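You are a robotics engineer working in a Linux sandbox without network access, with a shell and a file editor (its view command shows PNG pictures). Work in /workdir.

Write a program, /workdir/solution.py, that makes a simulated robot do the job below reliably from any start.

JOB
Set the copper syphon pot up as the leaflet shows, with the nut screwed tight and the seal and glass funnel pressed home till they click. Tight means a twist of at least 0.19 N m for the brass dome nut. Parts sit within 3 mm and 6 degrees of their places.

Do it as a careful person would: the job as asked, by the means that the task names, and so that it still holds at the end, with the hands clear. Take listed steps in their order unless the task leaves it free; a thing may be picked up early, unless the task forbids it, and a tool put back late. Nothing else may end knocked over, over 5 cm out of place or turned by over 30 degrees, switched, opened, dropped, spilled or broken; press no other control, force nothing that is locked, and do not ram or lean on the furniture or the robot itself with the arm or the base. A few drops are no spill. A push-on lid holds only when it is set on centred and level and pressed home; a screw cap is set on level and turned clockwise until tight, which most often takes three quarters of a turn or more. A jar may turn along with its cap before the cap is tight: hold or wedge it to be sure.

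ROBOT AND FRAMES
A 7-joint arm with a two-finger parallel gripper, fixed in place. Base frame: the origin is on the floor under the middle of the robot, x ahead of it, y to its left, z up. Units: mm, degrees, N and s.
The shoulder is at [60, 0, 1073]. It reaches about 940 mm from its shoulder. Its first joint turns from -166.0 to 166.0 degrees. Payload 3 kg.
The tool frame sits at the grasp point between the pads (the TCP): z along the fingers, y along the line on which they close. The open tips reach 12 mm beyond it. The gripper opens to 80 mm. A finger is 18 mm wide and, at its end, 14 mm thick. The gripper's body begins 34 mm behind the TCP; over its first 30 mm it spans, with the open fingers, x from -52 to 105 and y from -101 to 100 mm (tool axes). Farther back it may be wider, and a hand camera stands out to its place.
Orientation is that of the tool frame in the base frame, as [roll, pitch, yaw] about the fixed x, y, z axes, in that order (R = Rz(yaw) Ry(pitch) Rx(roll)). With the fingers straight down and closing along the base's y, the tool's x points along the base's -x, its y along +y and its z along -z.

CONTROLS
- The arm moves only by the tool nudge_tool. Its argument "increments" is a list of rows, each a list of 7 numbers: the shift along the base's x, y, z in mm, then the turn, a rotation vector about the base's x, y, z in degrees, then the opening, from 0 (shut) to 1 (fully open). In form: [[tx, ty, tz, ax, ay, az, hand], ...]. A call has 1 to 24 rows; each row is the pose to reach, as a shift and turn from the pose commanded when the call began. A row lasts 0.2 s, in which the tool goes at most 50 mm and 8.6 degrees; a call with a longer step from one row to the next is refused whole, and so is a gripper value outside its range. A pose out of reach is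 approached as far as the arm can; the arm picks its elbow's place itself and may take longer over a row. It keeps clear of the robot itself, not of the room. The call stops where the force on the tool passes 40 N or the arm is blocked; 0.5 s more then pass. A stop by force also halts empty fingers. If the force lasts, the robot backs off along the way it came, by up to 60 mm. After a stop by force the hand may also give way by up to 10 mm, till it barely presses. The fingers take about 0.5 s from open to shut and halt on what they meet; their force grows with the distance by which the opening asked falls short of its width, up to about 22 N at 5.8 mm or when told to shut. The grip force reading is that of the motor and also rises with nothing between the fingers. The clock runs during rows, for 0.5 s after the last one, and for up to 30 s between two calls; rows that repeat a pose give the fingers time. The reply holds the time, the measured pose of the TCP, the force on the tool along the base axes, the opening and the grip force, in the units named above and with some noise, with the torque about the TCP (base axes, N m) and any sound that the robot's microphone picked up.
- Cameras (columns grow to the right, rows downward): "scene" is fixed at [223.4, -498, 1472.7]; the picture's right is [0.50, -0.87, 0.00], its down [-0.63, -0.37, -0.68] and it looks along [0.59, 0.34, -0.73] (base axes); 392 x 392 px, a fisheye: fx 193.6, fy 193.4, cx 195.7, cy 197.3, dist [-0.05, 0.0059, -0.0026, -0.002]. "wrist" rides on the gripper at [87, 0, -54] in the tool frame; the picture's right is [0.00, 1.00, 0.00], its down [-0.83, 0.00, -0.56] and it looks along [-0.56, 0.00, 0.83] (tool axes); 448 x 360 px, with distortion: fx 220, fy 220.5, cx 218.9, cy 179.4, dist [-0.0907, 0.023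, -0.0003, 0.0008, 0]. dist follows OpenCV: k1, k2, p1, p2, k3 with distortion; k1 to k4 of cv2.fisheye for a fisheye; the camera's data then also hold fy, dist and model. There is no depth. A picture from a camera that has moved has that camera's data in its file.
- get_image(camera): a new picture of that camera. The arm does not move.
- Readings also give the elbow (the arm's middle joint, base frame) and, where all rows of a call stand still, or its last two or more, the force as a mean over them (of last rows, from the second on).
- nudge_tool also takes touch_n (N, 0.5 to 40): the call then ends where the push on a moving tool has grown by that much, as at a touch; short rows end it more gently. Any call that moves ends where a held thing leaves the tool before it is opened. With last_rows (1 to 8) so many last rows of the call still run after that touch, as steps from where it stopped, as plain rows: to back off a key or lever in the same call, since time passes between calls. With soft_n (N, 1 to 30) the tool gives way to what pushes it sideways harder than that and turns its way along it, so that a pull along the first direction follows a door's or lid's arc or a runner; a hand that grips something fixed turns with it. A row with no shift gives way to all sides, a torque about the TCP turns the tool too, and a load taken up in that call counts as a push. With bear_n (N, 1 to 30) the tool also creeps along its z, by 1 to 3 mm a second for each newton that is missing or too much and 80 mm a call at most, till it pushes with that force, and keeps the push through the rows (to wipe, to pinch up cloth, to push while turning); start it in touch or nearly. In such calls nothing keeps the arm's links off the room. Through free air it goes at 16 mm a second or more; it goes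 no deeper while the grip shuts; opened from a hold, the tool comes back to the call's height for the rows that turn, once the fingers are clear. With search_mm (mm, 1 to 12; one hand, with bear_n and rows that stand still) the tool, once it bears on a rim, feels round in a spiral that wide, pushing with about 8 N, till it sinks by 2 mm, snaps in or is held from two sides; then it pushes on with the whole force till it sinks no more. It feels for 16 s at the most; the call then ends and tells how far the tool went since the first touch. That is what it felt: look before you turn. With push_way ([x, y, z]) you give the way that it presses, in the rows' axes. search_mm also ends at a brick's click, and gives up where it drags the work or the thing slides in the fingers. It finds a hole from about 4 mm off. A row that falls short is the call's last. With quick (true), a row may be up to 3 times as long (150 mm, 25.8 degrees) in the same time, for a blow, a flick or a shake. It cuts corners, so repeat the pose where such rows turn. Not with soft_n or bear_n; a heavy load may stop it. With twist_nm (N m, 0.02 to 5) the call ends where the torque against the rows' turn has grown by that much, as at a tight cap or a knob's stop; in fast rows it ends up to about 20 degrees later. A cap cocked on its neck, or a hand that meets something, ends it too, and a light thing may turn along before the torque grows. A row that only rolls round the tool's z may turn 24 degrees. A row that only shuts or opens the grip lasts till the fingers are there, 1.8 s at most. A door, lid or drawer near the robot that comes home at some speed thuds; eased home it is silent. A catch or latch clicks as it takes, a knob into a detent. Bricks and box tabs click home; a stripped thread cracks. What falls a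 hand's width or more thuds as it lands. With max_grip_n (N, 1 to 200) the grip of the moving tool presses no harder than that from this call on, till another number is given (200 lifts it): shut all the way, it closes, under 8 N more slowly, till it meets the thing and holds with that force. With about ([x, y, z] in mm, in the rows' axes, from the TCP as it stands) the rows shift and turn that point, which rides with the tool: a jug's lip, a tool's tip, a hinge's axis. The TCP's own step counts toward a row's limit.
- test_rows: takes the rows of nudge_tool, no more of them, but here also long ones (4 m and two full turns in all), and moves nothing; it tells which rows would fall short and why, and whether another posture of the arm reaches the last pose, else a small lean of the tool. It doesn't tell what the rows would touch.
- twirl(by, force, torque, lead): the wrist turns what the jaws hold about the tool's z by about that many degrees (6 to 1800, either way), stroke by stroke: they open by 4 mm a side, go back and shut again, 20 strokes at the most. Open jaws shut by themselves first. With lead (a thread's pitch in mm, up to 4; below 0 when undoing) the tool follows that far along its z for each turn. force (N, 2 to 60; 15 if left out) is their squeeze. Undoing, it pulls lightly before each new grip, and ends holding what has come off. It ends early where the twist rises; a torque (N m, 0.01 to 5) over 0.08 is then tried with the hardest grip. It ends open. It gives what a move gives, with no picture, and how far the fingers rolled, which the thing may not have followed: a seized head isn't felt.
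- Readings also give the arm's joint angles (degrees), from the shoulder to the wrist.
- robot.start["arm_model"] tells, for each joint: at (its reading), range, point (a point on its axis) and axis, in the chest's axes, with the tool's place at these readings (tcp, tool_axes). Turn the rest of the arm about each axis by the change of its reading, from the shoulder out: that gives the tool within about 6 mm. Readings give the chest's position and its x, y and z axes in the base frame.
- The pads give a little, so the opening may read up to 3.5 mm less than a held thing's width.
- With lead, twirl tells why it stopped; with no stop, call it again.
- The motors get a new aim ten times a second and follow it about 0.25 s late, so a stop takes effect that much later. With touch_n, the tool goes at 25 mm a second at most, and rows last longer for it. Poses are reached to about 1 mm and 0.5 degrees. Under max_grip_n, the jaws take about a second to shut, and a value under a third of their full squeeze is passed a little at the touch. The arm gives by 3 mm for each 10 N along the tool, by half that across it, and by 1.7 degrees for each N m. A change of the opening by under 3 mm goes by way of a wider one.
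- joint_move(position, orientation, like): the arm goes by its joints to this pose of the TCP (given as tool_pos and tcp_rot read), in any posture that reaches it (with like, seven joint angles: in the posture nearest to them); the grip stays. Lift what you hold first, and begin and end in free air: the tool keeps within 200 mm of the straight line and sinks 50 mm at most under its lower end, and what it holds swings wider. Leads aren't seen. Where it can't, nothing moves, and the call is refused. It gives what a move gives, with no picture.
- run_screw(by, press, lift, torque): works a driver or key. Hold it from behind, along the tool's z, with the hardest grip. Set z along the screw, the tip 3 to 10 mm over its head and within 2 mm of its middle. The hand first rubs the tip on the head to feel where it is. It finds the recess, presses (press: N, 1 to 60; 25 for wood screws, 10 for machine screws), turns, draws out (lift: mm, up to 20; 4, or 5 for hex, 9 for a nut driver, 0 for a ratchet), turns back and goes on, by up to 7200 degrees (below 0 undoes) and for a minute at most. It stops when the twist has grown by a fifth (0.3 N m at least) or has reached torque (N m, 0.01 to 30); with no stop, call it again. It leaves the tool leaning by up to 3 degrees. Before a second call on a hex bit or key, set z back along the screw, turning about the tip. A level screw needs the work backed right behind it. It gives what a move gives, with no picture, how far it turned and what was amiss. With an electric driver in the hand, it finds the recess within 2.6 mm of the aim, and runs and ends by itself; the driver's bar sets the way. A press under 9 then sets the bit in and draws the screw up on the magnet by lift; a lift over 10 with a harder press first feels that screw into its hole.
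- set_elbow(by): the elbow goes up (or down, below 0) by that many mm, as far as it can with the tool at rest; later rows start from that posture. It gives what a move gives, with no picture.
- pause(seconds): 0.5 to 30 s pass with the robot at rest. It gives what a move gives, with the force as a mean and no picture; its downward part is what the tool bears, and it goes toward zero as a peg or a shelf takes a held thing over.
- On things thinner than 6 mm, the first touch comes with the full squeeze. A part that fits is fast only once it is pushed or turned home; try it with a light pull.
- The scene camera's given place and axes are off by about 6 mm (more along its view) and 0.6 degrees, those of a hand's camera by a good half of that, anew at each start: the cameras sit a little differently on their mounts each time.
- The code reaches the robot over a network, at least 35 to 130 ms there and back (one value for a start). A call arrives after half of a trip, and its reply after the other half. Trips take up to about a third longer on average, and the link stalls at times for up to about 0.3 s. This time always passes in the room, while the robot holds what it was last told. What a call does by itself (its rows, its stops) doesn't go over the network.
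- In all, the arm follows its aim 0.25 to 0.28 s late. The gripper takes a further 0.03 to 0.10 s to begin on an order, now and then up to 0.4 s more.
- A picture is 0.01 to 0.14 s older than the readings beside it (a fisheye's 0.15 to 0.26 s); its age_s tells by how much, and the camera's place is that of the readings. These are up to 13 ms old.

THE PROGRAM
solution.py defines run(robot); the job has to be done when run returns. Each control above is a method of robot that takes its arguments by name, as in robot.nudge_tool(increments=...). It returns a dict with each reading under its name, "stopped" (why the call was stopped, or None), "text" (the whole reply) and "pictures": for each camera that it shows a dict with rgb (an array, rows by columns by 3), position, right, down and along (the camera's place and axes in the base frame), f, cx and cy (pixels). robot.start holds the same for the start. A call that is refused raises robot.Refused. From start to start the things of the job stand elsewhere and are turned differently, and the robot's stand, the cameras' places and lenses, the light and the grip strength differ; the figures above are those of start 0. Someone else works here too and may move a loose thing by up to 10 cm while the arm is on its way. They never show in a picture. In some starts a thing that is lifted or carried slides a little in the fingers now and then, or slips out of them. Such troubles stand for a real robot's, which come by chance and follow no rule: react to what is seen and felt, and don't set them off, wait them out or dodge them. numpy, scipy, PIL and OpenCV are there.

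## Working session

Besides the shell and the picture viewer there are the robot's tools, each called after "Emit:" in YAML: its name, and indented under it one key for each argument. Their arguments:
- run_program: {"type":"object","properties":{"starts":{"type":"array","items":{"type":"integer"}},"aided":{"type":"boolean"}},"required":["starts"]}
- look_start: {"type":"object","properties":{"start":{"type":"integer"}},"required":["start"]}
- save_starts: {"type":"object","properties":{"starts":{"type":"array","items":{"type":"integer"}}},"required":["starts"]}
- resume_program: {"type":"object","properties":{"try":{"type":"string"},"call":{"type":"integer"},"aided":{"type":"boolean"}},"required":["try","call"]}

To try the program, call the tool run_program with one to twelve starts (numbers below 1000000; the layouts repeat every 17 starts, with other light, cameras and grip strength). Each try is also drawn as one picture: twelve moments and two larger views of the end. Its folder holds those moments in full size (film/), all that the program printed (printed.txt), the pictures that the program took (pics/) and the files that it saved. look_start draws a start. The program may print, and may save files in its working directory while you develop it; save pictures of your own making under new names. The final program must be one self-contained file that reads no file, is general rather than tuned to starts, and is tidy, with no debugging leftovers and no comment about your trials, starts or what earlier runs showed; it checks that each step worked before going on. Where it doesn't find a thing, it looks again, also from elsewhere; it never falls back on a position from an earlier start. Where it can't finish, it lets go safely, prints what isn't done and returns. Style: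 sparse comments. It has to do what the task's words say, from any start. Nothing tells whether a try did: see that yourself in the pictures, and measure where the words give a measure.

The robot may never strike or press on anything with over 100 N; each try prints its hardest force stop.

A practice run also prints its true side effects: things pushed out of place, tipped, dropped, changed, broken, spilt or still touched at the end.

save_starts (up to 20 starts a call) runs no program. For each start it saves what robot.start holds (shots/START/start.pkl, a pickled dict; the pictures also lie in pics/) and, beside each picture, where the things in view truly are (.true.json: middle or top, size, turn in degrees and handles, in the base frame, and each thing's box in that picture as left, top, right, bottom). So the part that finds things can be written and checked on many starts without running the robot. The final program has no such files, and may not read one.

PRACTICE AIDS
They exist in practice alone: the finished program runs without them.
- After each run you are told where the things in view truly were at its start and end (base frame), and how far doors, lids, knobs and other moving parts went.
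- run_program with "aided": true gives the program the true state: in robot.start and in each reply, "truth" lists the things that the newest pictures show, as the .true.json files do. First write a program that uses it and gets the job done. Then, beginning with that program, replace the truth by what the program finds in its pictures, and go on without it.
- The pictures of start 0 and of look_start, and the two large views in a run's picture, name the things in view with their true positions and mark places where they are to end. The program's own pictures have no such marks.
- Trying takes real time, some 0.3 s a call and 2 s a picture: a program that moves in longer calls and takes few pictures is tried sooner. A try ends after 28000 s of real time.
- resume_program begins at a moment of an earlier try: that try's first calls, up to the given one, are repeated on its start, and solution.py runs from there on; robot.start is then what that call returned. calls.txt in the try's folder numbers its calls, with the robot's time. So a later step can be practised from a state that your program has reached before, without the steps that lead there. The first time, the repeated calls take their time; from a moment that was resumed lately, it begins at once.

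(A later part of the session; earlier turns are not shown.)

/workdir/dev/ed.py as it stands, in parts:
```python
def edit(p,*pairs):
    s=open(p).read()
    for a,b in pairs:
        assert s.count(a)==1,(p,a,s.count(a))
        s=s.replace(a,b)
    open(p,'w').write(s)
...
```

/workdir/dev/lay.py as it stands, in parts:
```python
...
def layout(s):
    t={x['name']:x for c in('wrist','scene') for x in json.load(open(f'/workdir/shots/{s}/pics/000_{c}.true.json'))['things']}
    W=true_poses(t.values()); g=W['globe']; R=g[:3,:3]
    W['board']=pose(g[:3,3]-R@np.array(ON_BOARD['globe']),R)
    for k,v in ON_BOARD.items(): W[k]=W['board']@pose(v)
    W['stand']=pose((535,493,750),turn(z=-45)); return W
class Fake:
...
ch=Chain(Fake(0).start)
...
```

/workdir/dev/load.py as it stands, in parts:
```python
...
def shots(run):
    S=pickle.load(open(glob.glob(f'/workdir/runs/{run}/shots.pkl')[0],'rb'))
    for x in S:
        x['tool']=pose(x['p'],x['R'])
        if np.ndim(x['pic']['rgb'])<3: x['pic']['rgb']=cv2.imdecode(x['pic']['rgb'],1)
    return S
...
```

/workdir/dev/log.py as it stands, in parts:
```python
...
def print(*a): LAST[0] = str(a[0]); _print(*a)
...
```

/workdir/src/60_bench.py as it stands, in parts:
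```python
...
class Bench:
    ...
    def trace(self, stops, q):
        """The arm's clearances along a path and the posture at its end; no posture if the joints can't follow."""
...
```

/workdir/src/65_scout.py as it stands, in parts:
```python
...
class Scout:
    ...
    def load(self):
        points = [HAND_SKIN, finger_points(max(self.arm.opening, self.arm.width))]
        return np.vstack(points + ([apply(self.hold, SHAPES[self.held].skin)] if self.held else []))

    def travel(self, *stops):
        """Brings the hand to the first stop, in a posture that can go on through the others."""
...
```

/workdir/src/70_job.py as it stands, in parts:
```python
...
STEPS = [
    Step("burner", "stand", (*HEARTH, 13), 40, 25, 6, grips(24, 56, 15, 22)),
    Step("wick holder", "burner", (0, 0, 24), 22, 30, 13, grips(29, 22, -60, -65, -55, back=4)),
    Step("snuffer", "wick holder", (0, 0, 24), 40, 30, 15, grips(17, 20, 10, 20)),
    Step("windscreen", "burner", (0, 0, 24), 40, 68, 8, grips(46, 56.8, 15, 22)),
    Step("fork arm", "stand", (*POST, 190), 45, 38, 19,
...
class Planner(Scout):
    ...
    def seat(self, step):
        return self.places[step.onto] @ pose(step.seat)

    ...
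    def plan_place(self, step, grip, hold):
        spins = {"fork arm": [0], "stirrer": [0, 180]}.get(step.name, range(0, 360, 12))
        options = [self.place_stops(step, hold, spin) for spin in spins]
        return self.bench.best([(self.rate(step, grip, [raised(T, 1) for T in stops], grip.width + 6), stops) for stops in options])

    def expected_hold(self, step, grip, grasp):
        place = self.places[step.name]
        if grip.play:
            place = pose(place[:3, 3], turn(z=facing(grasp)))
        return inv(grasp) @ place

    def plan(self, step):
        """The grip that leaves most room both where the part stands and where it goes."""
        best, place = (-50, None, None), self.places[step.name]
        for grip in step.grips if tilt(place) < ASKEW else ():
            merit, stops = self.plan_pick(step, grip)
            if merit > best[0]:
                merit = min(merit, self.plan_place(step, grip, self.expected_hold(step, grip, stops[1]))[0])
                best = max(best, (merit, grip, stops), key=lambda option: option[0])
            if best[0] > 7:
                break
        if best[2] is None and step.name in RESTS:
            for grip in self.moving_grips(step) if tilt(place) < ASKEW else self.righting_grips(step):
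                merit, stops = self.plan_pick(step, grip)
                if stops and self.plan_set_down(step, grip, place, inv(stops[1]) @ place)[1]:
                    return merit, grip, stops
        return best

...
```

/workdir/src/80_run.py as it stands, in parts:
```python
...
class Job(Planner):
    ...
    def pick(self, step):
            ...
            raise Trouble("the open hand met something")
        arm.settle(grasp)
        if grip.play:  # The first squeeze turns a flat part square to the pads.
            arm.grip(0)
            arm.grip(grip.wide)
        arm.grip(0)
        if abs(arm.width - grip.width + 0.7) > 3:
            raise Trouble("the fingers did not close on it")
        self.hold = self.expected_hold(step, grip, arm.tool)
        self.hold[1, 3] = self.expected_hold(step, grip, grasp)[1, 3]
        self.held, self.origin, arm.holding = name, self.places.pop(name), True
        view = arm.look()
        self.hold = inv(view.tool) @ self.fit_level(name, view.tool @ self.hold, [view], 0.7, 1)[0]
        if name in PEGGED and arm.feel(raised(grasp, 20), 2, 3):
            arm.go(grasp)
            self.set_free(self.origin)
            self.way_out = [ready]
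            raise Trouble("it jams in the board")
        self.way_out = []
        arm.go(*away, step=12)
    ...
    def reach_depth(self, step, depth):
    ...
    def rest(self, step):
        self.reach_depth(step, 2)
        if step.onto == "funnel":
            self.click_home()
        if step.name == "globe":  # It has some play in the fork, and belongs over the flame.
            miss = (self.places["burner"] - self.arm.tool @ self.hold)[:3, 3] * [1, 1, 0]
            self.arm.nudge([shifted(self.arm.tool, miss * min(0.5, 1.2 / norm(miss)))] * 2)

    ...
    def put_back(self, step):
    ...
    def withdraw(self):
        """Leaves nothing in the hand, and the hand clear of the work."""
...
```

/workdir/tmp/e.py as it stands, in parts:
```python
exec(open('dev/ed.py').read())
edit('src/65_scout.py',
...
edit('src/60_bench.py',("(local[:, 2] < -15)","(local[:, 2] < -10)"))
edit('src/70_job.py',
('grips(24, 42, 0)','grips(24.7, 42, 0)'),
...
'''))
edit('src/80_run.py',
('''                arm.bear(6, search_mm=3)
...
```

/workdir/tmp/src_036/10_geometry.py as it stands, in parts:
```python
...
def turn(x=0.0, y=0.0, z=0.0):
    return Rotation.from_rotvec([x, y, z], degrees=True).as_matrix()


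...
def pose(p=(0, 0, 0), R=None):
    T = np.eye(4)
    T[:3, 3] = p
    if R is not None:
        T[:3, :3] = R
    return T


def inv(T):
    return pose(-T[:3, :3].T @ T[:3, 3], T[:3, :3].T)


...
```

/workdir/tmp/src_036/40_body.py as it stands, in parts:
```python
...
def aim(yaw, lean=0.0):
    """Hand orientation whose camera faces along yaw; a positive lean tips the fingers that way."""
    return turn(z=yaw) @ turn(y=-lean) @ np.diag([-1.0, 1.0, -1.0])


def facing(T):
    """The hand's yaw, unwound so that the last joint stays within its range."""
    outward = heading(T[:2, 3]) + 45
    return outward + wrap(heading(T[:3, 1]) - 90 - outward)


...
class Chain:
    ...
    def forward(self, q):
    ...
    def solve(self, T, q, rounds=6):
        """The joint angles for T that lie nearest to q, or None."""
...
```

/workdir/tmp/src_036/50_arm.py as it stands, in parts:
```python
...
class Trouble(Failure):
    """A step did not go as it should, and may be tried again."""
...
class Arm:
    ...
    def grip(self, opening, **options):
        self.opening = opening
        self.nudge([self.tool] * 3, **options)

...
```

```bash
cd /workdir && cp -r src tmp/src_038 && python3 - <<'E'
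exec(open('dev/ed.py').read())
edit('src/80_run.py',
('''        self.reach_depth(step, 2)
''','''        self.reach_depth(step, 8 if step.name == "stirrer" else 2)  # Its height in the hand shows poorly.
'''),
('''        self.hold = self.expected_hold(step, grip, arm.tool)
        self.hold[1, 3] = self.expected_hold(step, grip, grasp)[1, 3]
        self.held, self.origin, arm.holding = name, self.places.pop(name), True
''','''        self.origin = self.as_gripped(step, grip, grasp)
        self.hold = inv(arm.tool) @ self.origin
        self.hold[1, 3] = (inv(grasp) @ self.origin)[1, 3]
        self.held, arm.holding = name, True
        del self.places[name]
'''))
edit('src/70_job.py',
('''    def expected_hold(self, step, grip, grasp):
        place = self.places[step.name]
        if grip.play:
            place = pose(place[:3, 3], turn(z=facing(grasp)))
        return inv(grasp) @ place
''','''    def as_gripped(self, step, grip, grasp):
        place = self.places[step.name]
        return pose(place[:3, 3], turn(z=facing(grasp))) if grip.play else place
'''),
('''self.plan_place(step, grip, self.expected_hold(step, grip, stops[1]))[0])''','''self.plan_place(step, grip, inv(stops[1]) @ self.as_gripped(step, grip, stops[1]))[0])'''))
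E
grep -n expected_hold -r src dev; cat src/10_geometry.py src/30_vision.py
```

```text
dev/t_stir.py:7:    j.hold=j.expected_hold(st,g,stops[1]); j.held=st.name; del W[st.name]
dev/t_plan.py:14:            j.hold=j.expected_hold(st,g,stops[1]); j.held=st.name; del W[st.name]; arm.opening=arm.width=g.width
dev/e3.py:31:            j.hold = j.expected_hold(st, g, arm.tool); j.hold[1, 3] = (j.expected_hold(st, g, stops[1]))[1, 3]; j.held = st.name; del W[st.name]
dev/t_corner.py:26:            j.hold=j.expected_hold(st,g,stops[1]); j.held=n; O=W.pop(n); arm.opening=arm.width=g.width
dev/t_turn.py:25:            j.hold=j.expected_hold(st,g,stops[1]); j.held=n; O=W.pop(n); arm.opening=arm.width=g.width
"""Assembles the copper syphon pot in the order of its leaflet.

Parts are found by matching the edges of their shapes to hand-camera pictures.
Poses are 4 x 4 matrices in the base frame; units are mm, degrees and N.
"""
import functools
import itertools

import cv2
import numpy as np
from scipy.optimize import least_squares
from scipy.spatial.transform import Rotation

UP = np.array([0.0, 0.0, 1.0])


# ---------------------------------------------------------------- geometry

def norm(v):
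    return np.linalg.norm(v, axis=-1)


def unit(v):
    v = np.asarray(v, float)
    return v / np.maximum(norm(v), 1e-9)[..., None]


def turn(x=0.0, y=0.0, z=0.0):
    return Rotation.from_rotvec([x, y, z], degrees=True).as_matrix()


def rotvec(R):
    return Rotation.from_matrix(R).as_rotvec(degrees=True)


def pose(p=(0, 0, 0), R=None):
    T = np.eye(4)
    T[:3, 3] = p
    if R is not None:
        T[:3, :3] = R
    return T


def inv(T):
    return pose(-T[:3, :3].T @ T[:3, 3], T[:3, :3].T)


def apply(T, points):
    return np.asarray(points, float) @ T[:3, :3].T + T[:3, 3]


def shifted(T, d):
    return pose(T[:3, 3] + d, T[:3, :3])


def raised(T, height):
    return shifted(T, UP * height)


def blend(A, B, s):
    R = turn(*(s * rotvec(B[:3, :3] @ A[:3, :3].T))) @ A[:3, :3]
    return pose(A[:3, 3] + s * (B[:3, 3] - A[:3, 3]), R)


def apart(A, B):
    return norm(A[:3, 3] - B[:3, 3]), norm(rotvec(A[:3, :3] @ B[:3, :3].T))


def heading(v):
    return np.degrees(np.arctan2(v[1], v[0]))


def wrap(angle, period=360.0):
    return (angle + period / 2) % period - period / 2


def tilt(T):
    return np.degrees(np.arccos(np.clip(T[2, 2], -1, 1)))


def arc(x, y, r, start, end, n):
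    a = np.radians(np.linspace(start, end, n))
    return list(zip(x + r * np.cos(a), y + r * np.sin(a)))


def rounded(x, y, r):
    corners = ((x - r, y - r), (r - x, y - r), (r - x, r - y), (x - r, r - y))
    return [p for k, c in enumerate(corners) for p in arc(*c, r, 90 * k, 90 * k + 90, 6)]


def square(x, y, half):
    return [(x - half, y - half), (x + half, y - half), (x + half, y + half), (x - half, y + half)]


def subdivide(lengths, step):
    """Evenly spaced samples on several stretches: the stretch of each and the fraction along it."""
    count = np.maximum(1, np.round(np.asarray(lengths) / step).astype(int))
    index = np.repeat(np.arange(len(count)), count)
    return index, (np.arange(len(index)) - (np.cumsum(count) - count)[index] + 0.5) / count[index]


class Outline:
    """Closed plane loops, with the material on their left, and their signed distance."""
    RES = 4

    def __init__(self, loops):
        loops = [np.array(loop, float) for loop in loops]
        self.a = np.vstack(loops)
        self.d = np.vstack([np.roll(loop, -1, 0) - loop for loop in loops])
        self.n = unit(self.d[:, ::-1] * [1, -1])
        self.n_before = np.vstack([unit((loop - np.roll(loop, 1, 0))[:, ::-1] * [1, -1]) for loop in loops])
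        self.crease = (self.n * self.n_before).sum(1) < 0.8
        self.lo, self.hi = self.a.min(0) - 12, self.a.max(0) + 12
        solid = np.zeros((np.ceil((self.hi - self.lo) * self.RES).astype(int) + 2)[::-1], np.uint8)
        cv2.fillPoly(solid, [np.round((loop - self.lo) * self.RES * 16).astype(np.int32) for loop in loops], 1, shift=4)
        outside, inside = (cv2.distanceTransform(m, cv2.DIST_L2, 5) for m in (1 - solid, solid))
        self.table = (outside - np.maximum(inside - 1, 0)) / self.RES

    def distance(self, a, b):
        ca, cb = np.clip(a, self.lo[0], self.hi[0]), np.clip(b, self.lo[1], self.hi[1])
        d = self.table[((cb - self.lo[1]) * self.RES + 0.5).astype(int), ((ca - self.lo[0]) * self.RES + 0.5).astype(int)]
        return d + 0.8 * np.hypot(a - ca, b - cb)


class Lathe:
    """A solid of revolution about an upright axis, from its (radius, height) section."""

    def __init__(self, section, at=(0, 0), glass=False):
        self.at, self.glass = np.array([*at, 0.0]), glass
        self.outline = Outline([section])
        mirrored = [(-r, z) for r, z in section[-2:0:-1]] if section[0][0] == 0 else []
        self.section = Outline([list(section) + mirrored])
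        r, z = self.outline.a.T
        self.box = self.at + [[-r.max(), -r.max(), z.min()], [r.max(), r.max(), z.max()]]

    def distance(self, P):
        return self.section.distance(np.hypot(P[:, 0] - self.at[0], P[:, 1] - self.at[1]), P[:, 2])

    def place(self, rz, angle):
        return self.at + np.c_[rz[:, 0] * np.cos(angle), rz[:, 0] * np.sin(angle), rz[:, 1]]

    def skin(self, step):
        o = self.outline
        k, s = subdivide(norm(o.d), step)
        rz = np.vstack([o.a[k] + s[:, None] * o.d[k], o.a])
        k, s = subdivide(2 * np.pi * rz[:, 0], step)
        return self.place(rz[k], 2 * np.pi * s)

    def edges(self, eye, step):
        o, e = self.outline, eye - self.at
        reach, bearing = np.hypot(e[0], e[1]) + 1e-6, np.arctan2(e[1], e[0])
        k, s = subdivide(2 * np.pi * o.a[:, 0], step)
        angle = 2 * np.pi * s
        sight = np.c_[reach * np.cos(angle - bearing), np.full(len(k), e[2])] - o.a[k]
        front, before = (sight * o.n[k]).sum(1) > 0, (sight * o.n_before[k]).sum(1) > 0
        keep = ((front != before) | (o.crease[k] & front)) & (o.a[k, 0] > 0)
        angle = angle[keep]
        points = [self.place(o.a[k[keep]], angle)]
        tangents = [np.c_[-np.sin(angle), np.cos(angle), 0 * angle]]
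        k, s = subdivide(norm(o.d), step)
        rz = o.a[k] + s[:, None] * o.d[k]
        cosine = (rz[:, 0] - o.n[k, 1] * (e[2] - rz[:, 1]) / (o.n[k, 0] + 1e-9)) / reach
        keep = (abs(cosine) < 1) & (o.n[k, 0] > 0)
        for side in (1, -1):
            angle = bearing + side * np.arccos(cosine[keep])
            points.append(self.place(rz[keep], angle))
            tangents.append(self.place(unit(o.d[k[keep]]), angle) - self.at)
        return np.vstack(points), np.vstack(tangents)


class Prism:
    """Plane loops drawn out from one height to another."""
    glass = False

    def __init__(self, loops, low, high, axes=(0, 1, 2)):
        self.outline, self.low, self.high = Outline(loops), low, high
        self.frame = np.eye(3)[list(axes)]
        self.box = np.c_[[self.outline.a.min(0), self.outline.a.max(0)], [low, high]] @ self.frame

    def distance(self, P):
        a, b, c = (P @ self.frame.T).T
        flat, high = self.outline.distance(a, b), np.maximum(self.low - c, c - self.high)
        return np.hypot(np.maximum(flat, 0), np.maximum(high, 0)) + np.minimum(np.maximum(flat, high), 0)

    def skin(self, step):
        o = self.outline
        k, s = subdivide(norm(o.d), step)
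        rim = np.vstack([o.a[k] + s[:, None] * o.d[k], o.a])
        grid = np.mgrid[o.lo[0]:o.hi[0]:step, o.lo[1]:o.hi[1]:step].reshape(2, -1).T
        face = grid[o.distance(*grid.T) < 0]
        levels = np.linspace(self.low, self.high, int((self.high - self.low) / step) + 2)
        layers = [(rim, z) for z in levels] + [(face, self.low), (face, self.high)]
        return np.vstack([np.c_[p, np.full(len(p), z)] for p, z in layers]) @ self.frame

    def edges(self, eye, step):
        o, e = self.outline, self.frame @ eye
        k, s = subdivide(norm(o.d), step)
        rim, along = o.a[k] + s[:, None] * o.d[k], np.c_[unit(o.d[k]), 0 * s]
        facing = ((e[:2] - rim) * o.n[k]).sum(1) > 0
        points, tangents = [], []
        for z, open_face in ((self.low, e[2] < self.low), (self.high, e[2] > self.high)):
            keep = facing | open_face
            points.append(np.c_[rim[keep], np.full(keep.sum(), z)])
            tangents.append(along[keep])
        front, before = ((e[:2] - o.a) * o.n).sum(1) > 0, ((e[:2] - o.a) * o.n_before).sum(1) > 0
        corners = o.a[(front != before) | (o.crease & front)]
        k, s = subdivide(np.full(len(corners), self.high - self.low), step)
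        points.append(np.c_[corners[k], self.low + s * (self.high - self.low)])
        tangents.append(np.tile(UP, (len(k), 1)))
        return np.vstack(points) @ self.frame, np.vstack(tangents) @ self.frame


class Shape:
    """A rigid body made of lathes and prisms, with its origin at the middle of its foot; its core is what it rests on."""

    def __init__(self, *solids, core=None):
        self.solids, self.core = solids, core or solids[0]
        self.hull = self.core.skin(4)
        corners = np.vstack([s.box for s in solids])
        self.lo, self.hi = corners.min(0), corners.max(0)
        self.middle, self.radius = (self.lo + self.hi) / 2, norm(self.hi - self.lo) / 2
        self.round = all(isinstance(s, Lathe) for s in solids)
        skin = np.vstack([s.skin(7) for s in solids])
        self.skin = skin[self.distance(skin) > -1]

    def distance(self, P, opaque=False):
        d = np.full(len(P), 1e3)
        for solid in self.solids:
            if not (opaque and solid.glass):
                d = np.minimum(d, solid.distance(P))
        return d

    @functools.lru_cache(None)
    def lying(self, slant, yaw):
        """The pose in which it rests on the level z = 0, tipped toward yaw, with its middle over the origin."""
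        R = turn(z=yaw) @ turn(y=slant)
        return pose((*-(R @ self.middle)[:2], -(self.hull @ R[2]).min() if slant else 0), R)

    def hides(self, P, eye, margin):
        """Which points are behind this body, as seen from the eye."""
        way, far = unit(eye - P), norm(eye - P)
        slabs = (np.array([self.lo - 2, self.hi + 2])[:, None] - P) / (way + 1e-9)
        t, end = np.maximum(slabs.min(0).max(1), 1.0), np.minimum(slabs.max(0).min(1), far)
        hidden, live = np.zeros(len(P), bool), np.flatnonzero(t < end)
        while len(live):
            d = self.distance(P[live] + t[live, None] * way[live], opaque=True)
            hidden[live[d < margin]] = True
            t[live] += np.maximum(d, 1.5)
            live = live[(d >= margin) & (t[live] < end[live])]
        return hidden

    def edges(self, eye, step):
        P, D = (np.vstack(part) for part in zip(*(s.edges(eye, step) for s in self.solids)))
        keep = ~self.hides(P, eye, -0.3)
        return P[keep], D[keep]


# ---------------------------------------------------------------- vision

FINGER = [(0, 12), (0, -6), (6, -8), (12, -20), (0, -26), (0, -36), (26, -36), (26, -23), (14, -4), (14, 12)]


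def sample(image, uv):
    flat = uv.reshape(-1, 2).astype(np.float32)
    rows = -(-len(flat) // 4096)
    grid = np.zeros((rows * 4096, 2), np.float32) if rows > 1 else np.zeros((max(1, len(flat)), 2), np.float32)
    grid[:len(flat)] = flat
    values = cv2.remap(image, grid.reshape(max(rows, 1), -1, 2), None, cv2.INTER_LINEAR)
    return values.reshape(len(grid), -1)[:len(flat)].reshape(*uv.shape[:-1], -1 if len(flat) else 3)


class View:
    """One hand-camera picture with its edge fields and the pose it was taken from."""

    def __init__(self, picture, tool, width, mount):
        self.rgb, self.tool, self.width = np.asarray(picture["rgb"]), tool, width
        self.focal = np.array([picture["f"], picture.get("fy", picture["f"])])
        self.centre = np.array([picture["cx"], picture["cy"]])
        self.dist = np.array(picture["dist"], float)
        self.image = cv2.GaussianBlur(self.rgb.astype(np.float32), (0, 0), 0.6)
        gx, gy = (cv2.Scharr(self.image, -1, *d, scale=1 / 32) for d in ((1, 0), (0, 1)))
        tensor = 0
        for weights in ((0.58, 0.58, 0.58), (1.4, -1.4, 0), (0.6, 0.6, -1.2)):
            x, y = gx @ np.float32(weights), gy @ np.float32(weights)
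            tensor = tensor + np.dstack([x * x - y * y, 2 * x * y, x * x + y * y])
        self.floor = (2.5 + 0.045 * cv2.GaussianBlur(self.image.mean(2), (0, 0), 6)) ** 2
        self.tensor = tensor / self.floor[..., None]
        self.remount(mount)

    def remount(self, mount):
        self.camera = self.tool @ mount
        self.eye = self.camera[:3, 3]
        self.free = np.ones(self.rgb.shape[:2], np.uint8)
        for side, k in itertools.product((1, -1), ((0, 1, 2, 8, 9), (2, 3, 7, 8), (3, 4, 5, 6, 7))):
            corners = [(x, side * (self.width / 2 + FINGER[i][0]), FINGER[i][1]) for i in k for x in (-10, 10)]
            cv2.fillConvexPoly(self.free, cv2.convexHull(self.project(apply(self.tool, corners)).round().astype(np.int32)), 0)
        self.free[int(self.project(apply(self.tool, [(20, -50, -36)]))[0, 1]):] = 0
        self.free = cv2.erode(self.free, np.ones((5, 5), np.uint8), borderValue=0)
        field = self.tensor[..., :2] / (self.tensor[..., 2:] + 1)
        self.field = np.dstack([field, np.ones_like(self.floor)]) * self.free[..., None]

    def project(self, points):
        c = (points - self.eye) @ self.camera[:3, :3]
        depth = np.maximum(c[..., 2], 1e-3)
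        x, y = np.clip(c[..., 0] / depth, -3, 3), np.clip(c[..., 1] / depth, -3, 3)
        k1, k2, p1, p2 = self.dist[:4]
        r2 = x * x + y * y
        gain = 1 + r2 * (k1 + r2 * k2)
        u = x * gain + 2 * p1 * x * y + p2 * (r2 + 2 * x * x)
        v = y * gain + 2 * p2 * x * y + p1 * (r2 + 2 * y * y)
        return np.stack([u, v], -1) * self.focal + self.centre

    def rays(self, uv):
        """Unit rays in the camera's own axes."""
        K = np.array([[self.focal[0], 0, self.centre[0]], [0, self.focal[1], self.centre[1]], [0, 0, 1]])
        flat = cv2.undistortPointsIter(np.array(uv, float).reshape(-1, 1, 2), K, self.dist, None, None, (3, 30, 1e-9))
        return unit(np.c_[flat[:, 0], np.ones(len(flat))])

    def sees(self, points):
        return sample(self.field, self.project(points))[..., 2] > 0.99

    def outline(self, shape, T, others=(), spacing=2.5):
        """The body's unhidden edge points, with their normals in the picture."""
        step = max(0.8, spacing * norm(apply(T, shape.middle) - self.eye) / self.focal[0])
        P, D = shape.edges(apply(inv(T), self.eye), step)
        P, D = apply(T, P), D @ T[:3, :3].T
        for other, place in others:
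            back = inv(place)
            keep = ~other.hides(apply(back, P), apply(back, self.eye), 0.3)
            P, D = P[keep], D[keep]
        return self.with_normals(P, D)

    def with_normals(self, P, D):
        along = self.project(P + 0.1 * D) - self.project(P)
        keep = norm(along) > 0.025 * self.focal[0] / norm(P - self.eye)
        return P[keep], unit(along[keep])[:, ::-1] * [1, -1]

    def nearest_edges(self, P, normals, reach):
        """For each point, the offset in pixels to the picture's edge along its normal, and a weight."""
        steps = np.arange(-reach - 0.5, reach + 0.6, 0.5)
        t = sample(self.tensor, self.project(P)[:, None] + steps[:, None] * normals[:, None])
        x, y = normals.T[:, :, None]
        aligned = t[..., 0] * (x * x - y * y) + t[..., 1] * 2 * x * y
        power = np.sqrt(np.maximum(aligned + t[..., 2], 0) / 2)
        before, here, after = power[:, :-2], power[:, 1:-1], power[:, 2:]
        merit = (np.maximum(aligned, 0) / (t[..., 2] + 1))[:, 1:-1] * ((here >= before) & (here > after))
        best = (merit * (1 + here) ** 0.3 * np.exp(-(steps[1:-1] / reach) ** 2)).argmax(1)
        at = np.arange(len(P)), best
        fine = 0.25 * (after[at] - before[at]) / np.maximum(2 * here[at] - before[at] - after[at], 1e-6)
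        return steps[1:-1][best] + np.clip(fine, -0.25, 0.25), merit[at]


def freedom(shift, turns, R=np.eye(3)):
    """Columns are the moves (shift, turn) that a fit may make, each as large as its likely error."""
    spread = np.array([*shift, *turns], float)
    return (np.kron(np.eye(2), R) * spread)[:, spread > 0]


def moved(T, move, pivot):
    R = turn(*move[3:])
    return pose(pivot + move[:3] + R @ (T[:3, 3] - pivot), R @ T[:3, :3])


def slopes(view, P, normals, pivot):
    """How far each edge point moves along its normal for each mm and degree of the body's motion."""
    uv = view.project(P)
    g = np.stack([((view.project(P + 0.05 * e) - uv) * normals).sum(1) / 0.05 for e in np.eye(3)], 1)
    return np.c_[g, np.radians(np.cross(P - pivot, g))]


def refine(shape, T, views, moves, others=(), pivot=None, reaches=(3, 2.5, 2, 1.5, 1.5)):
    """Fits a pose to the edges; returns it with the share of the edges that match."""
    prior, pivot = T, shape.middle if pivot is None else pivot
    for reach in reaches:
        centre, J, r, w, unseen = apply(T, pivot), [], [], [], 0
        for view in views:
            P, normals = view.outline(shape, T, others)
            keep = view.sees(P)
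            unseen += (~keep).sum() / len(views)
            if keep.sum() > 4:
                offset, weight = view.nearest_edges(P[keep], normals[keep], reach)
                J.append(slopes(view, P[keep], normals[keep], centre) @ moves)
                r.append(offset)
                w.append(weight)
        if not J:
            return T, 0.0
        J, r, w = np.vstack(J), np.concatenate(r), np.concatenate(w)
        gone = np.linalg.pinv(moves) @ np.r_[centre - apply(prior, pivot), rotvec(T[:3, :3] @ prior[:3, :3].T)]
        x = np.zeros(len(gone))
        for scale in (reach, reach / 2, reach / 3, reach / 3):
            weight = 0.5 * w / (1 + ((r - J @ x) / scale) ** 2)
            x = np.linalg.solve((J.T * weight) @ J + np.eye(len(x)), (J.T * weight) @ r - gone)
        T = moved(T, moves @ x, centre)
    return T, (np.minimum(1, 2 * w) * np.exp(-(r - J @ x) ** 2)).sum() / (len(r) + 0.2 * unseen + 5)


def scan(shape, views, centre, reach, step, attitudes, vacant, count):
    """The poses on a level grid at which the shape's edges agree best with the pictures."""
    block = np.r_[np.mgrid[-5:6, -5:6].reshape(2, -1), np.zeros((1, 121))].T * step
    n = max(0, int(np.ceil(reach / step / 11 - 0.5)))
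    cells = centre + np.r_[np.mgrid[-n:n + 1, -n:n + 1].reshape(2, -1), np.zeros((1, (2 * n + 1) ** 2))].T * 11 * step
    cells = cells[norm(cells - centre) < reach + 7 * step]
    cells = cells[vacant((cells[:, None] + block).reshape(-1, 3)).reshape(len(cells), -1).any(1)]
    if not len(cells):
        return []
    (sums, counts), outlines = np.zeros((2, len(cells), len(attitudes), len(block))), {}
    for view in views:
        far = norm(centre - view.eye)
        field = cv2.GaussianBlur(view.field, (0, 0), 0.3 + 0.35 * step * view.focal[0] / far)
        for i in np.flatnonzero(view.sees(cells[:, None] + block).any(1)):
            for k, T in enumerate(attitudes):
                eye = apply(inv(T), view.eye - cells[i]) - shape.middle
                key = (*np.round(5 * unit(eye)), round(2 * np.log(norm(eye))))
                if key not in outlines:
                    P, D = shape.edges(shape.middle + unit(key[:3]) * np.exp(key[3] / 2), shape.radius / 12)
                    some = np.linspace(0, len(P) - 1, min(len(P), 90)).astype(int)
                    outlines[key] = P[some], D[some]
                P, D = outlines[key]
                P, normals = view.with_normals(cells[i] + apply(T, P), D @ T[:3, :3].T)
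                f, (x, y) = sample(field, view.project(P + block[:, None])), normals.T
                sums[i, k] += (f[..., 0] @ (x * x - y * y) + f[..., 1] @ (2 * x * y)) / max(len(P), 1)
                counts[i, k] += f[..., 2].sum(1) / max(len(P), 1)
    merit = sums / (counts + 0.25 * len(views))
    spots, spins, merit = (cells[:, None] + block).reshape(-1, 3), merit.argmax(1).ravel(), merit.max(1).ravel()
    merit[(norm(spots - centre) > reach + step) | ~vacant(spots)] = 0
    found = []
    while len(found) < count and merit.max() > 0:
        best = merit.argmax()
        found.append(shifted(attitudes[spins[best]], spots[best]))
        merit[norm(spots - spots[best]) < 2.5 * step] = 0
    return found


def tint(shape, T, views):
    points = apply(T, shape.middle + (shape.skin - shape.middle) * (0.7 if shape.round else 1))
    colours = np.vstack([sample(view.image, view.project(points))[view.sees(points)] for view in views]) + 4
    return np.median(np.log(colours[:, [0, 2]] / colours[:, [1]]), 0) if len(colours) else np.zeros(2)
```

```bash
cd /workdir && cat src/35_calibration.py src/40_body.py; cat dev/build.sh; cat dev/lay.py; cat dev/t_plan.py
```

```text
# ---------------------------------------------------------------- the camera's true seat

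FINGER_EDGES = np.array([
    [(9, 12.7, 9.25), (9, 0, 8.9)], [(9, 9.3, -5.9), (9, 9.15, 6.7)], [(9, 14.3, -6.1), (9, 14.2, 6.7)],
    [(-9, 8, -5.9), (-9, 1.6, -5.7)], [(9, 7.7, -6.05), (9, 0.1, -6)], [(9, 26.5, -22.3), (9, 17.1, -8.5)],
    [(9, 18.1, -21.9), (9, 9.7, -9)], [(-7.5, 8.55, -5.75), (7, 7.5, -6.7)], [(-9, 15.7, -21.5), (-9, 8.9, -8.4)]])


def landmarks(view):
    gray = cv2.resize(cv2.cvtColor(view.rgb, cv2.COLOR_RGB2GRAY), None, fx=2, fy=2, interpolation=cv2.INTER_CUBIC)
    mask = cv2.resize(cv2.erode(view.free, np.ones((7, 7), np.uint8)), None, fx=2, fy=2)
    points, marks = cv2.SIFT_create(contrastThreshold=0.015, enable_precise_upscale=True).detectAndCompute(gray, mask)
    return (view.rays([(np.array(p.pt) - 0.5) / 2 for p in points]), marks) if len(points) > 8 else None


def finger_misses(view, reach):
    """Rows of how the fingers' edges miss those in the picture: slopes for a move of the camera, then the offset."""
    edges = FINGER_EDGES + [0, view.width / 2, 0]
    start, end = apply(view.tool, np.vstack([edges, edges * [1, -1, 1]])).swapaxes(0, 1)
    k, s = subdivide(norm(end - start), 1.0)
    P, normals = view.with_normals(start[k] + s[:, None] * (end - start)[k], unit(end - start)[k])
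    offset, weight = view.nearest_edges(P, normals, reach)
    return np.c_[slopes(view, P, normals, view.eye) @ np.kron(np.eye(2), view.camera[:3, :3]), offset][weight > 0.5]


def calibrate(views, mount):
    """The mount with which rays to the same landmark meet and the fingers show where they are."""
    found = [(k, marks) for k, marks in enumerate(map(landmarks, views)) if marks]
    pairs = [(i, j, *rays_i[best.queryIdx], *rays_j[best.trainIdx])
             for (i, (rays_i, marks_i)), (j, (rays_j, marks_j)) in itertools.combinations(found, 2)
             for best, second in cv2.BFMatcher().knnMatch(marks_i, marks_j, k=2) if best.distance < 0.72 * second.distance]
    if len(pairs) < 100:
        raise Trouble("too little is seen to check the camera")
    pairs, tools = np.array(pairs), np.array([view.tool for view in views])

    def misses(x, pairs, fingers):
        cameras = tools @ mount @ pose(x[:3], turn(*x[3:]))
        A, B = cameras[pairs[:, 0].astype(int)], cameras[pairs[:, 1].astype(int)]
        a, b = np.einsum("nij,nj->ni", A[:, :3, :3], pairs[:, 2:5]), np.einsum("nij,nj->ni", B[:, :3, :3], pairs[:, 5:])
        across_a, across_b = np.cross(B[:, :3, 3] - A[:, :3, 3], a), np.cross(B[:, :3, 3] - A[:, :3, 3], b)
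        rays = views[0].focal[0] * (across_a * b).sum(1) / np.hypot(norm(across_a), norm(across_b))
        return np.r_[rays, fingers @ np.r_[x, 1]]

    none = np.zeros((0, 7))
    for scale, reach in ((3, 0), (1, 0), (1, 4), (0.5, 2.5), (0.3, 1.5)):
        near = pairs[abs(misses(np.zeros(6), pairs, none)) < 4 * scale]
        fingers = np.vstack([finger_misses(view, reach) for view in views]) if reach else none
        x = least_squares(misses, np.zeros(6), args=(near, fingers), loss="cauchy", f_scale=scale).x
        mount = mount @ pose(x[:3], turn(*x[3:]))
        for view in views:
            view.remount(mount)
    return mount

# ---------------------------------------------------------------- the robot's body

PALM = [(20, -34), (-20, -34), (-21, -50), (-31, -92), (-31, -100), (-20, -126), (20, -126), (31, -100), (31, -92), (21, -50)]
HAND_SKIN = Shape(
    Prism([PALM], -102, 102, axes=(0, 2, 1)),
    Prism([[(-53, -40), (-53, -92), (-20, -92), (-20, -40)]], -21, 21, axes=(0, 2, 1)),
    Prism([[(99, -45), (74, -61), (90, -84), (114, -68)]], -21, 21, axes=(0, 2, 1)),
    Prism([[(90, -66), (28, -94), (28, -106), (90, -80)]], -8, 8, axes=(0, 2, 1)),
    Prism([[(-32, -90), (32, -90), (32, 0), (-32, 0)]], -170, -122),
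    Lathe([(0, -200), (48, -200), (48, -118), (0, -118)])).skin
PALM_SKIN = HAND_SKIN[(abs(HAND_SKIN[:, 1]) < 40) & (HAND_SKIN[:, 2] > -65)]
FINGER_SKIN = Prism([FINGER[::-1]], -9.5, 9.5, axes=(1, 2, 0)).skin(4)


def aim(yaw, lean=0.0):
    """Hand orientation whose camera faces along yaw; a positive lean tips the fingers that way."""
    return turn(z=yaw) @ turn(y=-lean) @ np.diag([-1.0, 1.0, -1.0])


def facing(T):
    """The hand's yaw, unwound so that the last joint stays within its range."""
    outward = heading(T[:2, 3]) + 45
    return outward + wrap(heading(T[:3, 1]) - 90 - outward)


def stride(A, B, step, degrees=5.0, eased=False):
    """Poses from A (left out) to B."""
    spin = facing(B) - facing(A)
    spin = wrap(spin) if abs(spin) > 320 else spin
    unspun = pose(B[:3, 3], turn(z=-spin) @ B[:3, :3])
    distance, angle = apart(A, unspun)
    count = max(distance / step, np.hypot(spin, angle) / degrees, 1e-3)
    shares = np.linspace(0, 1, int(np.ceil(count * 1.5 if eased else count)) + 1)[1:]
    poses = []
    for s in shares ** 2 * (3 - 2 * shares) if eased else shares:
        T = blend(A, unspun, s)
        poses.append(pose(T[:3, 3], turn(z=s * spin) @ T[:3, :3]))
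    return poses


def backed(T, distance):
    return shifted(T, -distance * T[:3, 2])


def finger_points(width):
    finger = FINGER_SKIN + [0, width / 2, 0]
    return np.vstack([finger, finger * [1, -1, 1]])


def headroom(T):
    """The height of a level that the hand and wrist only just clear."""
    return T[2, 3] + min((HAND_SKIN @ T[2, :3]).min() - 3, (FINGER_SKIN @ T[2, :3]).min() - 0.6, -207 * T[2, 2] - 130)


class Chain:
    """The arm's kinematics."""
    GIRTH = np.array([35, 35, 50, 55, 52, 42, 35, 57, 57, 70])

    def __init__(self, start):
        model, chest = start["arm_model"], pose(start["chest position"], np.array(start["chest axes"]).T)
        self.zero, self.range = np.array(model["at"]), np.array(model["range"])
        self.points, self.axes = apply(chest, model["point"]), unit(model["axis"]) @ chest[:3, :3].T
        self.tool = chest @ pose(model["tcp"], Rotation.from_matrix(np.array(model["tool_axes"]).T).as_matrix())
        self.shoulder = self.points[0]

    def forward(self, q):
        R, t, points, axes = np.eye(3), np.zeros(3), [], []
        for point, axis, angle in zip(self.points, self.axes, np.radians(q - self.zero)):
            points.append(R @ point + t)
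            axes.append(R @ axis)
            R = R @ cv2.Rodrigues(axis * angle)[0]
            t = points[-1] - R @ point
        return pose(t, R) @ self.tool, np.array(points), np.array(axes)

    def solve(self, T, q, rounds=6):
        """The joint angles for T that lie nearest to q, or None."""
        for _ in range(rounds):
            X, points, axes = self.forward(q)
            miss = np.r_[T[:3, 3] - X[:3, 3], 200 * np.radians(rotvec(T[:3, :3] @ X[:3, :3].T))]
            if norm(miss) < 0.7:
                return q
            J = np.vstack([np.cross(axes, X[:3, 3] - points).T, 200 * axes.T])
            change = np.degrees(J.T @ np.linalg.solve(J @ J.T + 30 * np.eye(6), miss))
            q = q + change * min(1, 20 / abs(change).max())
        return None

    def slack(self, q):
        return min((q - self.range[:, 0]).min(), (self.range[:, 1] - q).min(), q[3] - 40, abs(q[5]) - 5)

    def postures(self, T):
        """Elbow-up postures that reach T, the easiest first."""
        found, outward = [], heading(T[:3, 3] - self.shoulder)
        for elbow, forearm in itertools.product((0, 30, -30, 55, -55), (0, 130, -130)):
            roll = wrap(outward - facing(T) - forearm + 45) - 45
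            q = self.solve(T, np.array([outward - 0.85 * elbow, 40, elbow, 90, forearm, 45, roll]), 30)
            if q is not None:
                q[4], q[6] = wrap(q[4]), wrap(q[6] + 45) - 45
                if self.slack(q) > 4:
                    found.append(q)
        return sorted(found, key=lambda q: abs(q[2]) + 0.3 * abs(q[4]))

    def links(self, q):
        """Centres of the balls, of radii GIRTH, that stand for the wrist and forearm."""
        T, points, axes = self.forward(q)
        wrist, along, across, roll = points[5], axes[4], axes[5], apply(T, (0, 0, -207))
        offsets = ((0, 0), (0, 80), (60, 80), (130, 75), (210, 0), (280, 0))
        return np.array([roll, roll - 35 * T[:3, 2], (roll + wrist) / 2,
                         *(wrist - a * along + b * across for a, b in offsets), points[3]])

    def stretch(self, T):
        """How far the wrist is from the shoulder with the tool at T."""
        d = apply(T, (0, 0, -207)) - self.shoulder
        along = d @ T[:3, 2]
        return np.hypot(np.sqrt(d @ d - along ** 2) - 88, along)
#!/bin/bash
cd /workdir; cat src/[1-8]*.py $@ > solution.py; python3 -c "import solution" && wc -l solution.py
exec(open('/workdir/dev/load.py').read())
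import json
def layout(s):
    t={x['name']:x for c in('wrist','scene') for x in json.load(open(f'/workdir/shots/{s}/pics/000_{c}.true.json'))['things']}
    W=true_poses(t.values()); g=W['globe']; R=g[:3,:3]
    W['board']=pose(g[:3,3]-R@np.array(ON_BOARD['globe']),R)
    for k,v in ON_BOARD.items(): W[k]=W['board']@pose(v)
    W['stand']=pose((535,493,750),turn(z=-45)); return W
class Fake:
    def __init__(s,n): s.start=pickle.load(open(f'/workdir/shots/{n}/start.pkl','rb'))
ch=Chain(Fake(0).start)
def job_at(run,shot=None,call=None):
    S=shots(run); x=S[shot]; C=pickle.load(open(f'/workdir/runs/{run}/calls.pkl','rb')); s=int(run.split('start')[1])
    j=Job(Fake(s%17)); j.places.update(x['places']); j.held,j.hold=x['held'],x['hold']; j.bench.table=j.places['stand'][2,3]; j.arm.mount=x['mount']
    r=[c[3] for c in C[:call or x['call']] if 'tool_pos' in c[3]][-1]; j.arm.note(r); j.arm.opening=0 if j.held else j.arm.width
    return j
def why(j,stops):
    b,load,A,q=j.bench,j.load(),j.arm.tool,j.arm.joints
    print('from',A[:3,3].round(),round(facing(A)),q.round(),'to',[T[:3,3].round() for T in stops],round(facing(stops[0])),'gaps',round(b.gap(apply(A,load)),1),round(b.gap(apply(stops[0],load)),1))
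    t=time.time(); d=b.route(A,q,stops,load); print(' direct',d is not None)
    if d is None:
        way,high=b.change_posture(A,q,stops,load); print(' up',way[-1][:3,3].round(),'swing to',high.round(),j.arm.chain.forward(high)[0][:3,3].round(),f'{time.time()-t:.0f}s')
exec(open('/workdir/dev/lay.py').read())
for s in map(int,sys.argv[1:]):
    t=time.time(); j=Job(Fake(s)); j.places.update(layout(s)); W=j.places; arm=j.arm; out=[]
    arm.tool=pose((480,470,1120),aim(235)); arm.joints=ch.solve(arm.tool,np.array([55,13,-8,94,2,73,-188.]),30)
    def go(*stops,**k):
        q=j.bench.trace([arm.tool,*stops],arm.joints)[1]
        if q is None: raise Trouble('go')
        arm.tool,arm.joints=stops[-1],q
    def swing(q): arm.joints=q; arm.tool=ch.forward(q)[0]; out.append('S')
    arm.go,arm.swing=go,swing
    try:
        for st in STEPS:
            m,g,stops=j.plan(st); arm.opening=arm.width=g.wide; j.travel(*stops); go(*stops[1:]); out.append(f'{st.name[:3]}{m:.0f}')
            j.hold=j.expected_hold(st,g,stops[1]); j.held=st.name; del W[st.name]; arm.opening=arm.width=g.width
            m,stops=j.plan_place(st,g,j.hold); j.travel(*stops); go(*stops[1:]); j.held=None; W[st.name]=j.seat(st)
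    except Trouble as e: out.append(f'FAIL {st.name} {e}')
    print(s,f'{time.time()-t:.0f}s',*out,flush=True)
```

```bash
cd /workdir && sed -i 's/j\.expected_hold(st,g,stops\[1\])/inv(stops[1])@j.as_gripped(st,g,stops[1])/' dev/t_plan.py dev/t_corner.py dev/t_turn.py && cat > dev/t_back.py <<'E'
exec(open('/workdir/dev/lay.py').read())
for s in map(int,sys.argv[1:]):
    t=time.time(); j=Job(Fake(s)); j.places.update(layout(s)); W=j.places; arm=j.arm; out=[]
    arm.tool=pose((480,470,1120),aim(235)); arm.joints=ch.solve(arm.tool,np.array([55,13,-8,94,2,73,-188.]),30)
    def go(*stops,**k):
        q=j.bench.trace([arm.tool,*stops],arm.joints)[1]
        if q is None: raise Trouble('go')
        arm.tool,arm.joints=stops[-1],q
    def swing(q): arm.joints=q; arm.tool=ch.forward(q)[0]
    arm.go,arm.swing=go,swing; arm.settle=lambda T,*a:go(T); arm.feel=lambda *a:False
    try:
        for st in STEPS:
            m,g,stops=j.plan(st); arm.opening=arm.width=g.wide; j.travel(*stops); go(*stops[1:]); out.append(f'{st.name[:3]}')
            j.origin=j.as_gripped(st,g,stops[1]); j.grip=g
            j.hold=inv(stops[1])@j.origin; j.held=st.name; del W[st.name]; arm.opening=arm.width=g.width
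            m,stops=j.plan_place(st,g,j.hold); j.travel(*stops)
            keep=arm.tool,arm.joints; j.let_go=lambda p:None
            try: j.put_back(st)
            except Trouble as e: out.append(f'NOBACK({e})')
            arm.tool,arm.joints=keep
            go(*stops[1:]); j.held=None; W[st.name]=j.seat(st)
            keep=arm.tool,arm.joints; j.grip=None; arm.opening=arm.width=min(80,g.width+8)
            j.withdraw()
            if arm.tool is keep[0]: out.append('NOPERCH')
            arm.tool,arm.joints=keep
    except Trouble as e: out.append(f'FAIL {st.name} {e}')
    print(s,f'{time.time()-t:.0f}s',*out,flush=True)
E
nproc; (for g in "0 1 2 3" "4 5 6 7" "8 9 10 11" "12 13 14 15 16"; do OMP_NUM_THREADS=1 timeout 560 python3 dev/t_back.py $g & done; wait)
```

```text
2
4 166s bur wic snu win for nut glo sea fun fil lid sti
8 168s bur wic snu win for nut glo sea fun fil lid sti
0 182s bur wic snu win for nut glo sea fun fil lid sti
12 200s bur wic snu win for nut glo sea fun fil lid sti
9 154s bur wic snu win for nut glo sea fun fil lid sti
5 165s bur wic snu win for nut glo sea fun fil lid sti
13 147s bur wic snu win for nut glo sea fun fil lid sti
1 195s bur wic snu win for nut glo sea fun fil lid sti
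10 184s bur wic snu win for nut glo sea fun fil lid sti
6 182s bur wic snu win for nut glo sea fun fil lid sti
14 192s bur wic snu win for nut glo sea fun fil lid sti
```

```bash
cd /workdir && cat > dev/forkyaw.py <<'E'
import pickle,glob,sys,numpy as np
for f in sorted(sum((glob.glob(f'/workdir/runs/{r}*/shots.pkl') for r in sys.argv[1:]),[])):
    S=pickle.load(open(f,'rb')); out=[]; last=None
    for x in S:
        t=x['truth']
        if 'fork arm' in t and 'stand' in t and t['fork arm']['centre'][2]>900 and x['held']!='fork arm' and 'copper fork arm' in x['fresh']:
            v=(x['name'][:3]+x['name'].split()[-1][1],round(t['fork arm']['yaw']-t['stand']['yaw']))
            if last is None or v[1]!=last[1] or (v[0][:3]=='nut' and v[0]!=last[0]): out.append(f'{v[0]}{v[1]:+d}')
            last=v
    t=S[-1]['truth']; s=t['stand']; a=np.radians(s['yaw']); R=np.array([[np.cos(a),np.sin(a)],[-np.sin(a),np.cos(a)]])
    rel=lambda n:(R@(np.array(t[n]['centre'][:2])-s['centre'][:2])-[18,0]).round(1).tolist() if n in t else None
    print(f.split('/')[3][4:],*out,'| fork',rel('fork arm'),'globe',rel('globe'),'lid',rel('lid'))
print(t['globe'])
E
python3 dev/forkyaw.py 037 038; ls start0/pics; cat start0/pics/000_scene.json | head -c 600
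```

```text
start54 forl+0 nuti+0 nutl+0 nutl-2 glol-1 | fork [-32.8, -0.7] globe [1.1, -0.7] lid [1.1, -0.7]
start55 forl+0 nuti+0 nutl+0 nutl-2 | fork [-32.8, -1.2] globe [0.5, -3.6] lid [0.5, -3.6]
start56 forl+0 nuti+0 nutl+0 nutl-1 | fork [-33.5, -0.5] globe [1.2, -1.5] lid [1.2, -1.5]
start57 forl+0 nuti+0 nutl+0 nutl-2 | fork [-32.8, -1.0] globe [-0.3, -1.8] lid [-0.3, -1.8]
start58 forl+0 nuti+0 nutl+0 nutl-2 | fork [-32.8, -1.2] globe [-0.9, -2.2] lid [0.5, -2.2]
start59 forl+0 nuti+0 nutl+0 nutE-2 | fork [-32.9, -1.3] globe [-185.4, 49.2] lid [198.3, 125.4]
start60 forl+0 nuti+0 nutl+0 nutl-2 glol-1 | fork [-33.5, -0.5] globe [-0.3, -1.5] lid [-0.3, -1.5]
start61 forl+0 nuti+0 nutl+0 nutE-1 nutE-2 | fork [-33.2, -1.2] globe [-180.4, -60.9] lid [243.2, 122.8]
start62 forl+0 nuti+0 nutl+0 nutl-2 | fork [-32.8, -0.7] globe [0.4, -2.8] lid [1.1, -2.1]
start63 forl+0 nuti+0 nutl+0 nutl-2 | fork [-32.8, -1.0] globe [1.1, -1.8] lid [1.8, -2.5]
start64 forl+0 nuti+0 nutl+0 nutl-2 funl-3 | fork [-33.6, -1.4] globe [-0.3, -3.5] lid [-1.7, -3.5]
start65 forl+0 nuti+0 nutl+0 nutl-1 | fork [-32.8, -1.0] globe [-0.3, -1.8] lid [-0.3, -1.8]
start66 forl+0 nuti+0 nutl+0 nutl-1 nutl-2 glol-1 | fork [-33.0, -1.1] globe [1.8, -1.4] lid [1.8, -1.4]
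start67 forl+0 nuti+0 nutl+0 nutl-3 nutl-2 nutl-3 | fork [-33.5, -1.7] globe [-0.3, -3.2] lid [-0.3, -3.2]
start68 forl+0 nuti+0 nutl+0 nutl-1 nutl-2 | fork [-32.8, -1.0] globe [-0.3, -1.8] lid [0.4, -2.5]
start69 forl+0 nuti+0 nutl+0 nutl-1 | fork [-32.8, -1.0] globe [-0.3, -1.8] lid [-0.3, -1.8]
start70 forl+0 nuti+0 nutl+0 nutl-1 nutl-2 | fork [-33.6, 0.0] globe [-0.3, -2.1] lid [0.4, -2.8]
start71 forl+0 nuti+0 nutl+0 nutl-1 nutl-2 nutl-1 nutl-2 nutl-1 nutl-2 glol-1 | fork [-32.8, -1.5] globe [-0.2, -1.2] lid [-0.2, -1.2]
start76 forl+0 nuti+0 nutl+0 nutl-1 nutl-2 nutl-1 stil-2 | fork [-32.8, -0.7] globe [-0.3, -0.7] lid [-1.0, -1.4]
start78 forl+0 nuti+0 nutl+0 nutl-2 | fork [-33.5, -1.7] globe [-1.0, -2.5] lid [-1.0, -2.5]
{'name': 'collared glass globe', 'centre': [545.0, 480.0, 905.0], 'size': [80.0, 80.0, 112.0], 'yaw': -107.0, 'tilt': 0, 'foot_top_z': [849.0, 961.0]}
000_scene.json
000_scene.png
000_wrist.json
000_wrist.png
{"position": [223.4, -498.0, 1472.7], "right": [0.5015, -0.8651, 0.0], "down": [-0.6344, -0.3677, -0.68], "along": [0.5883, 0.341, -0.7332], "f": 193.6, "cx": 195.7, "cy": 197.3, "fy": 193.4, "dist": [-0.05, 0.0059, -0.0026, -0.002], "model": "fisheye", "age_s": 0.215}
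```

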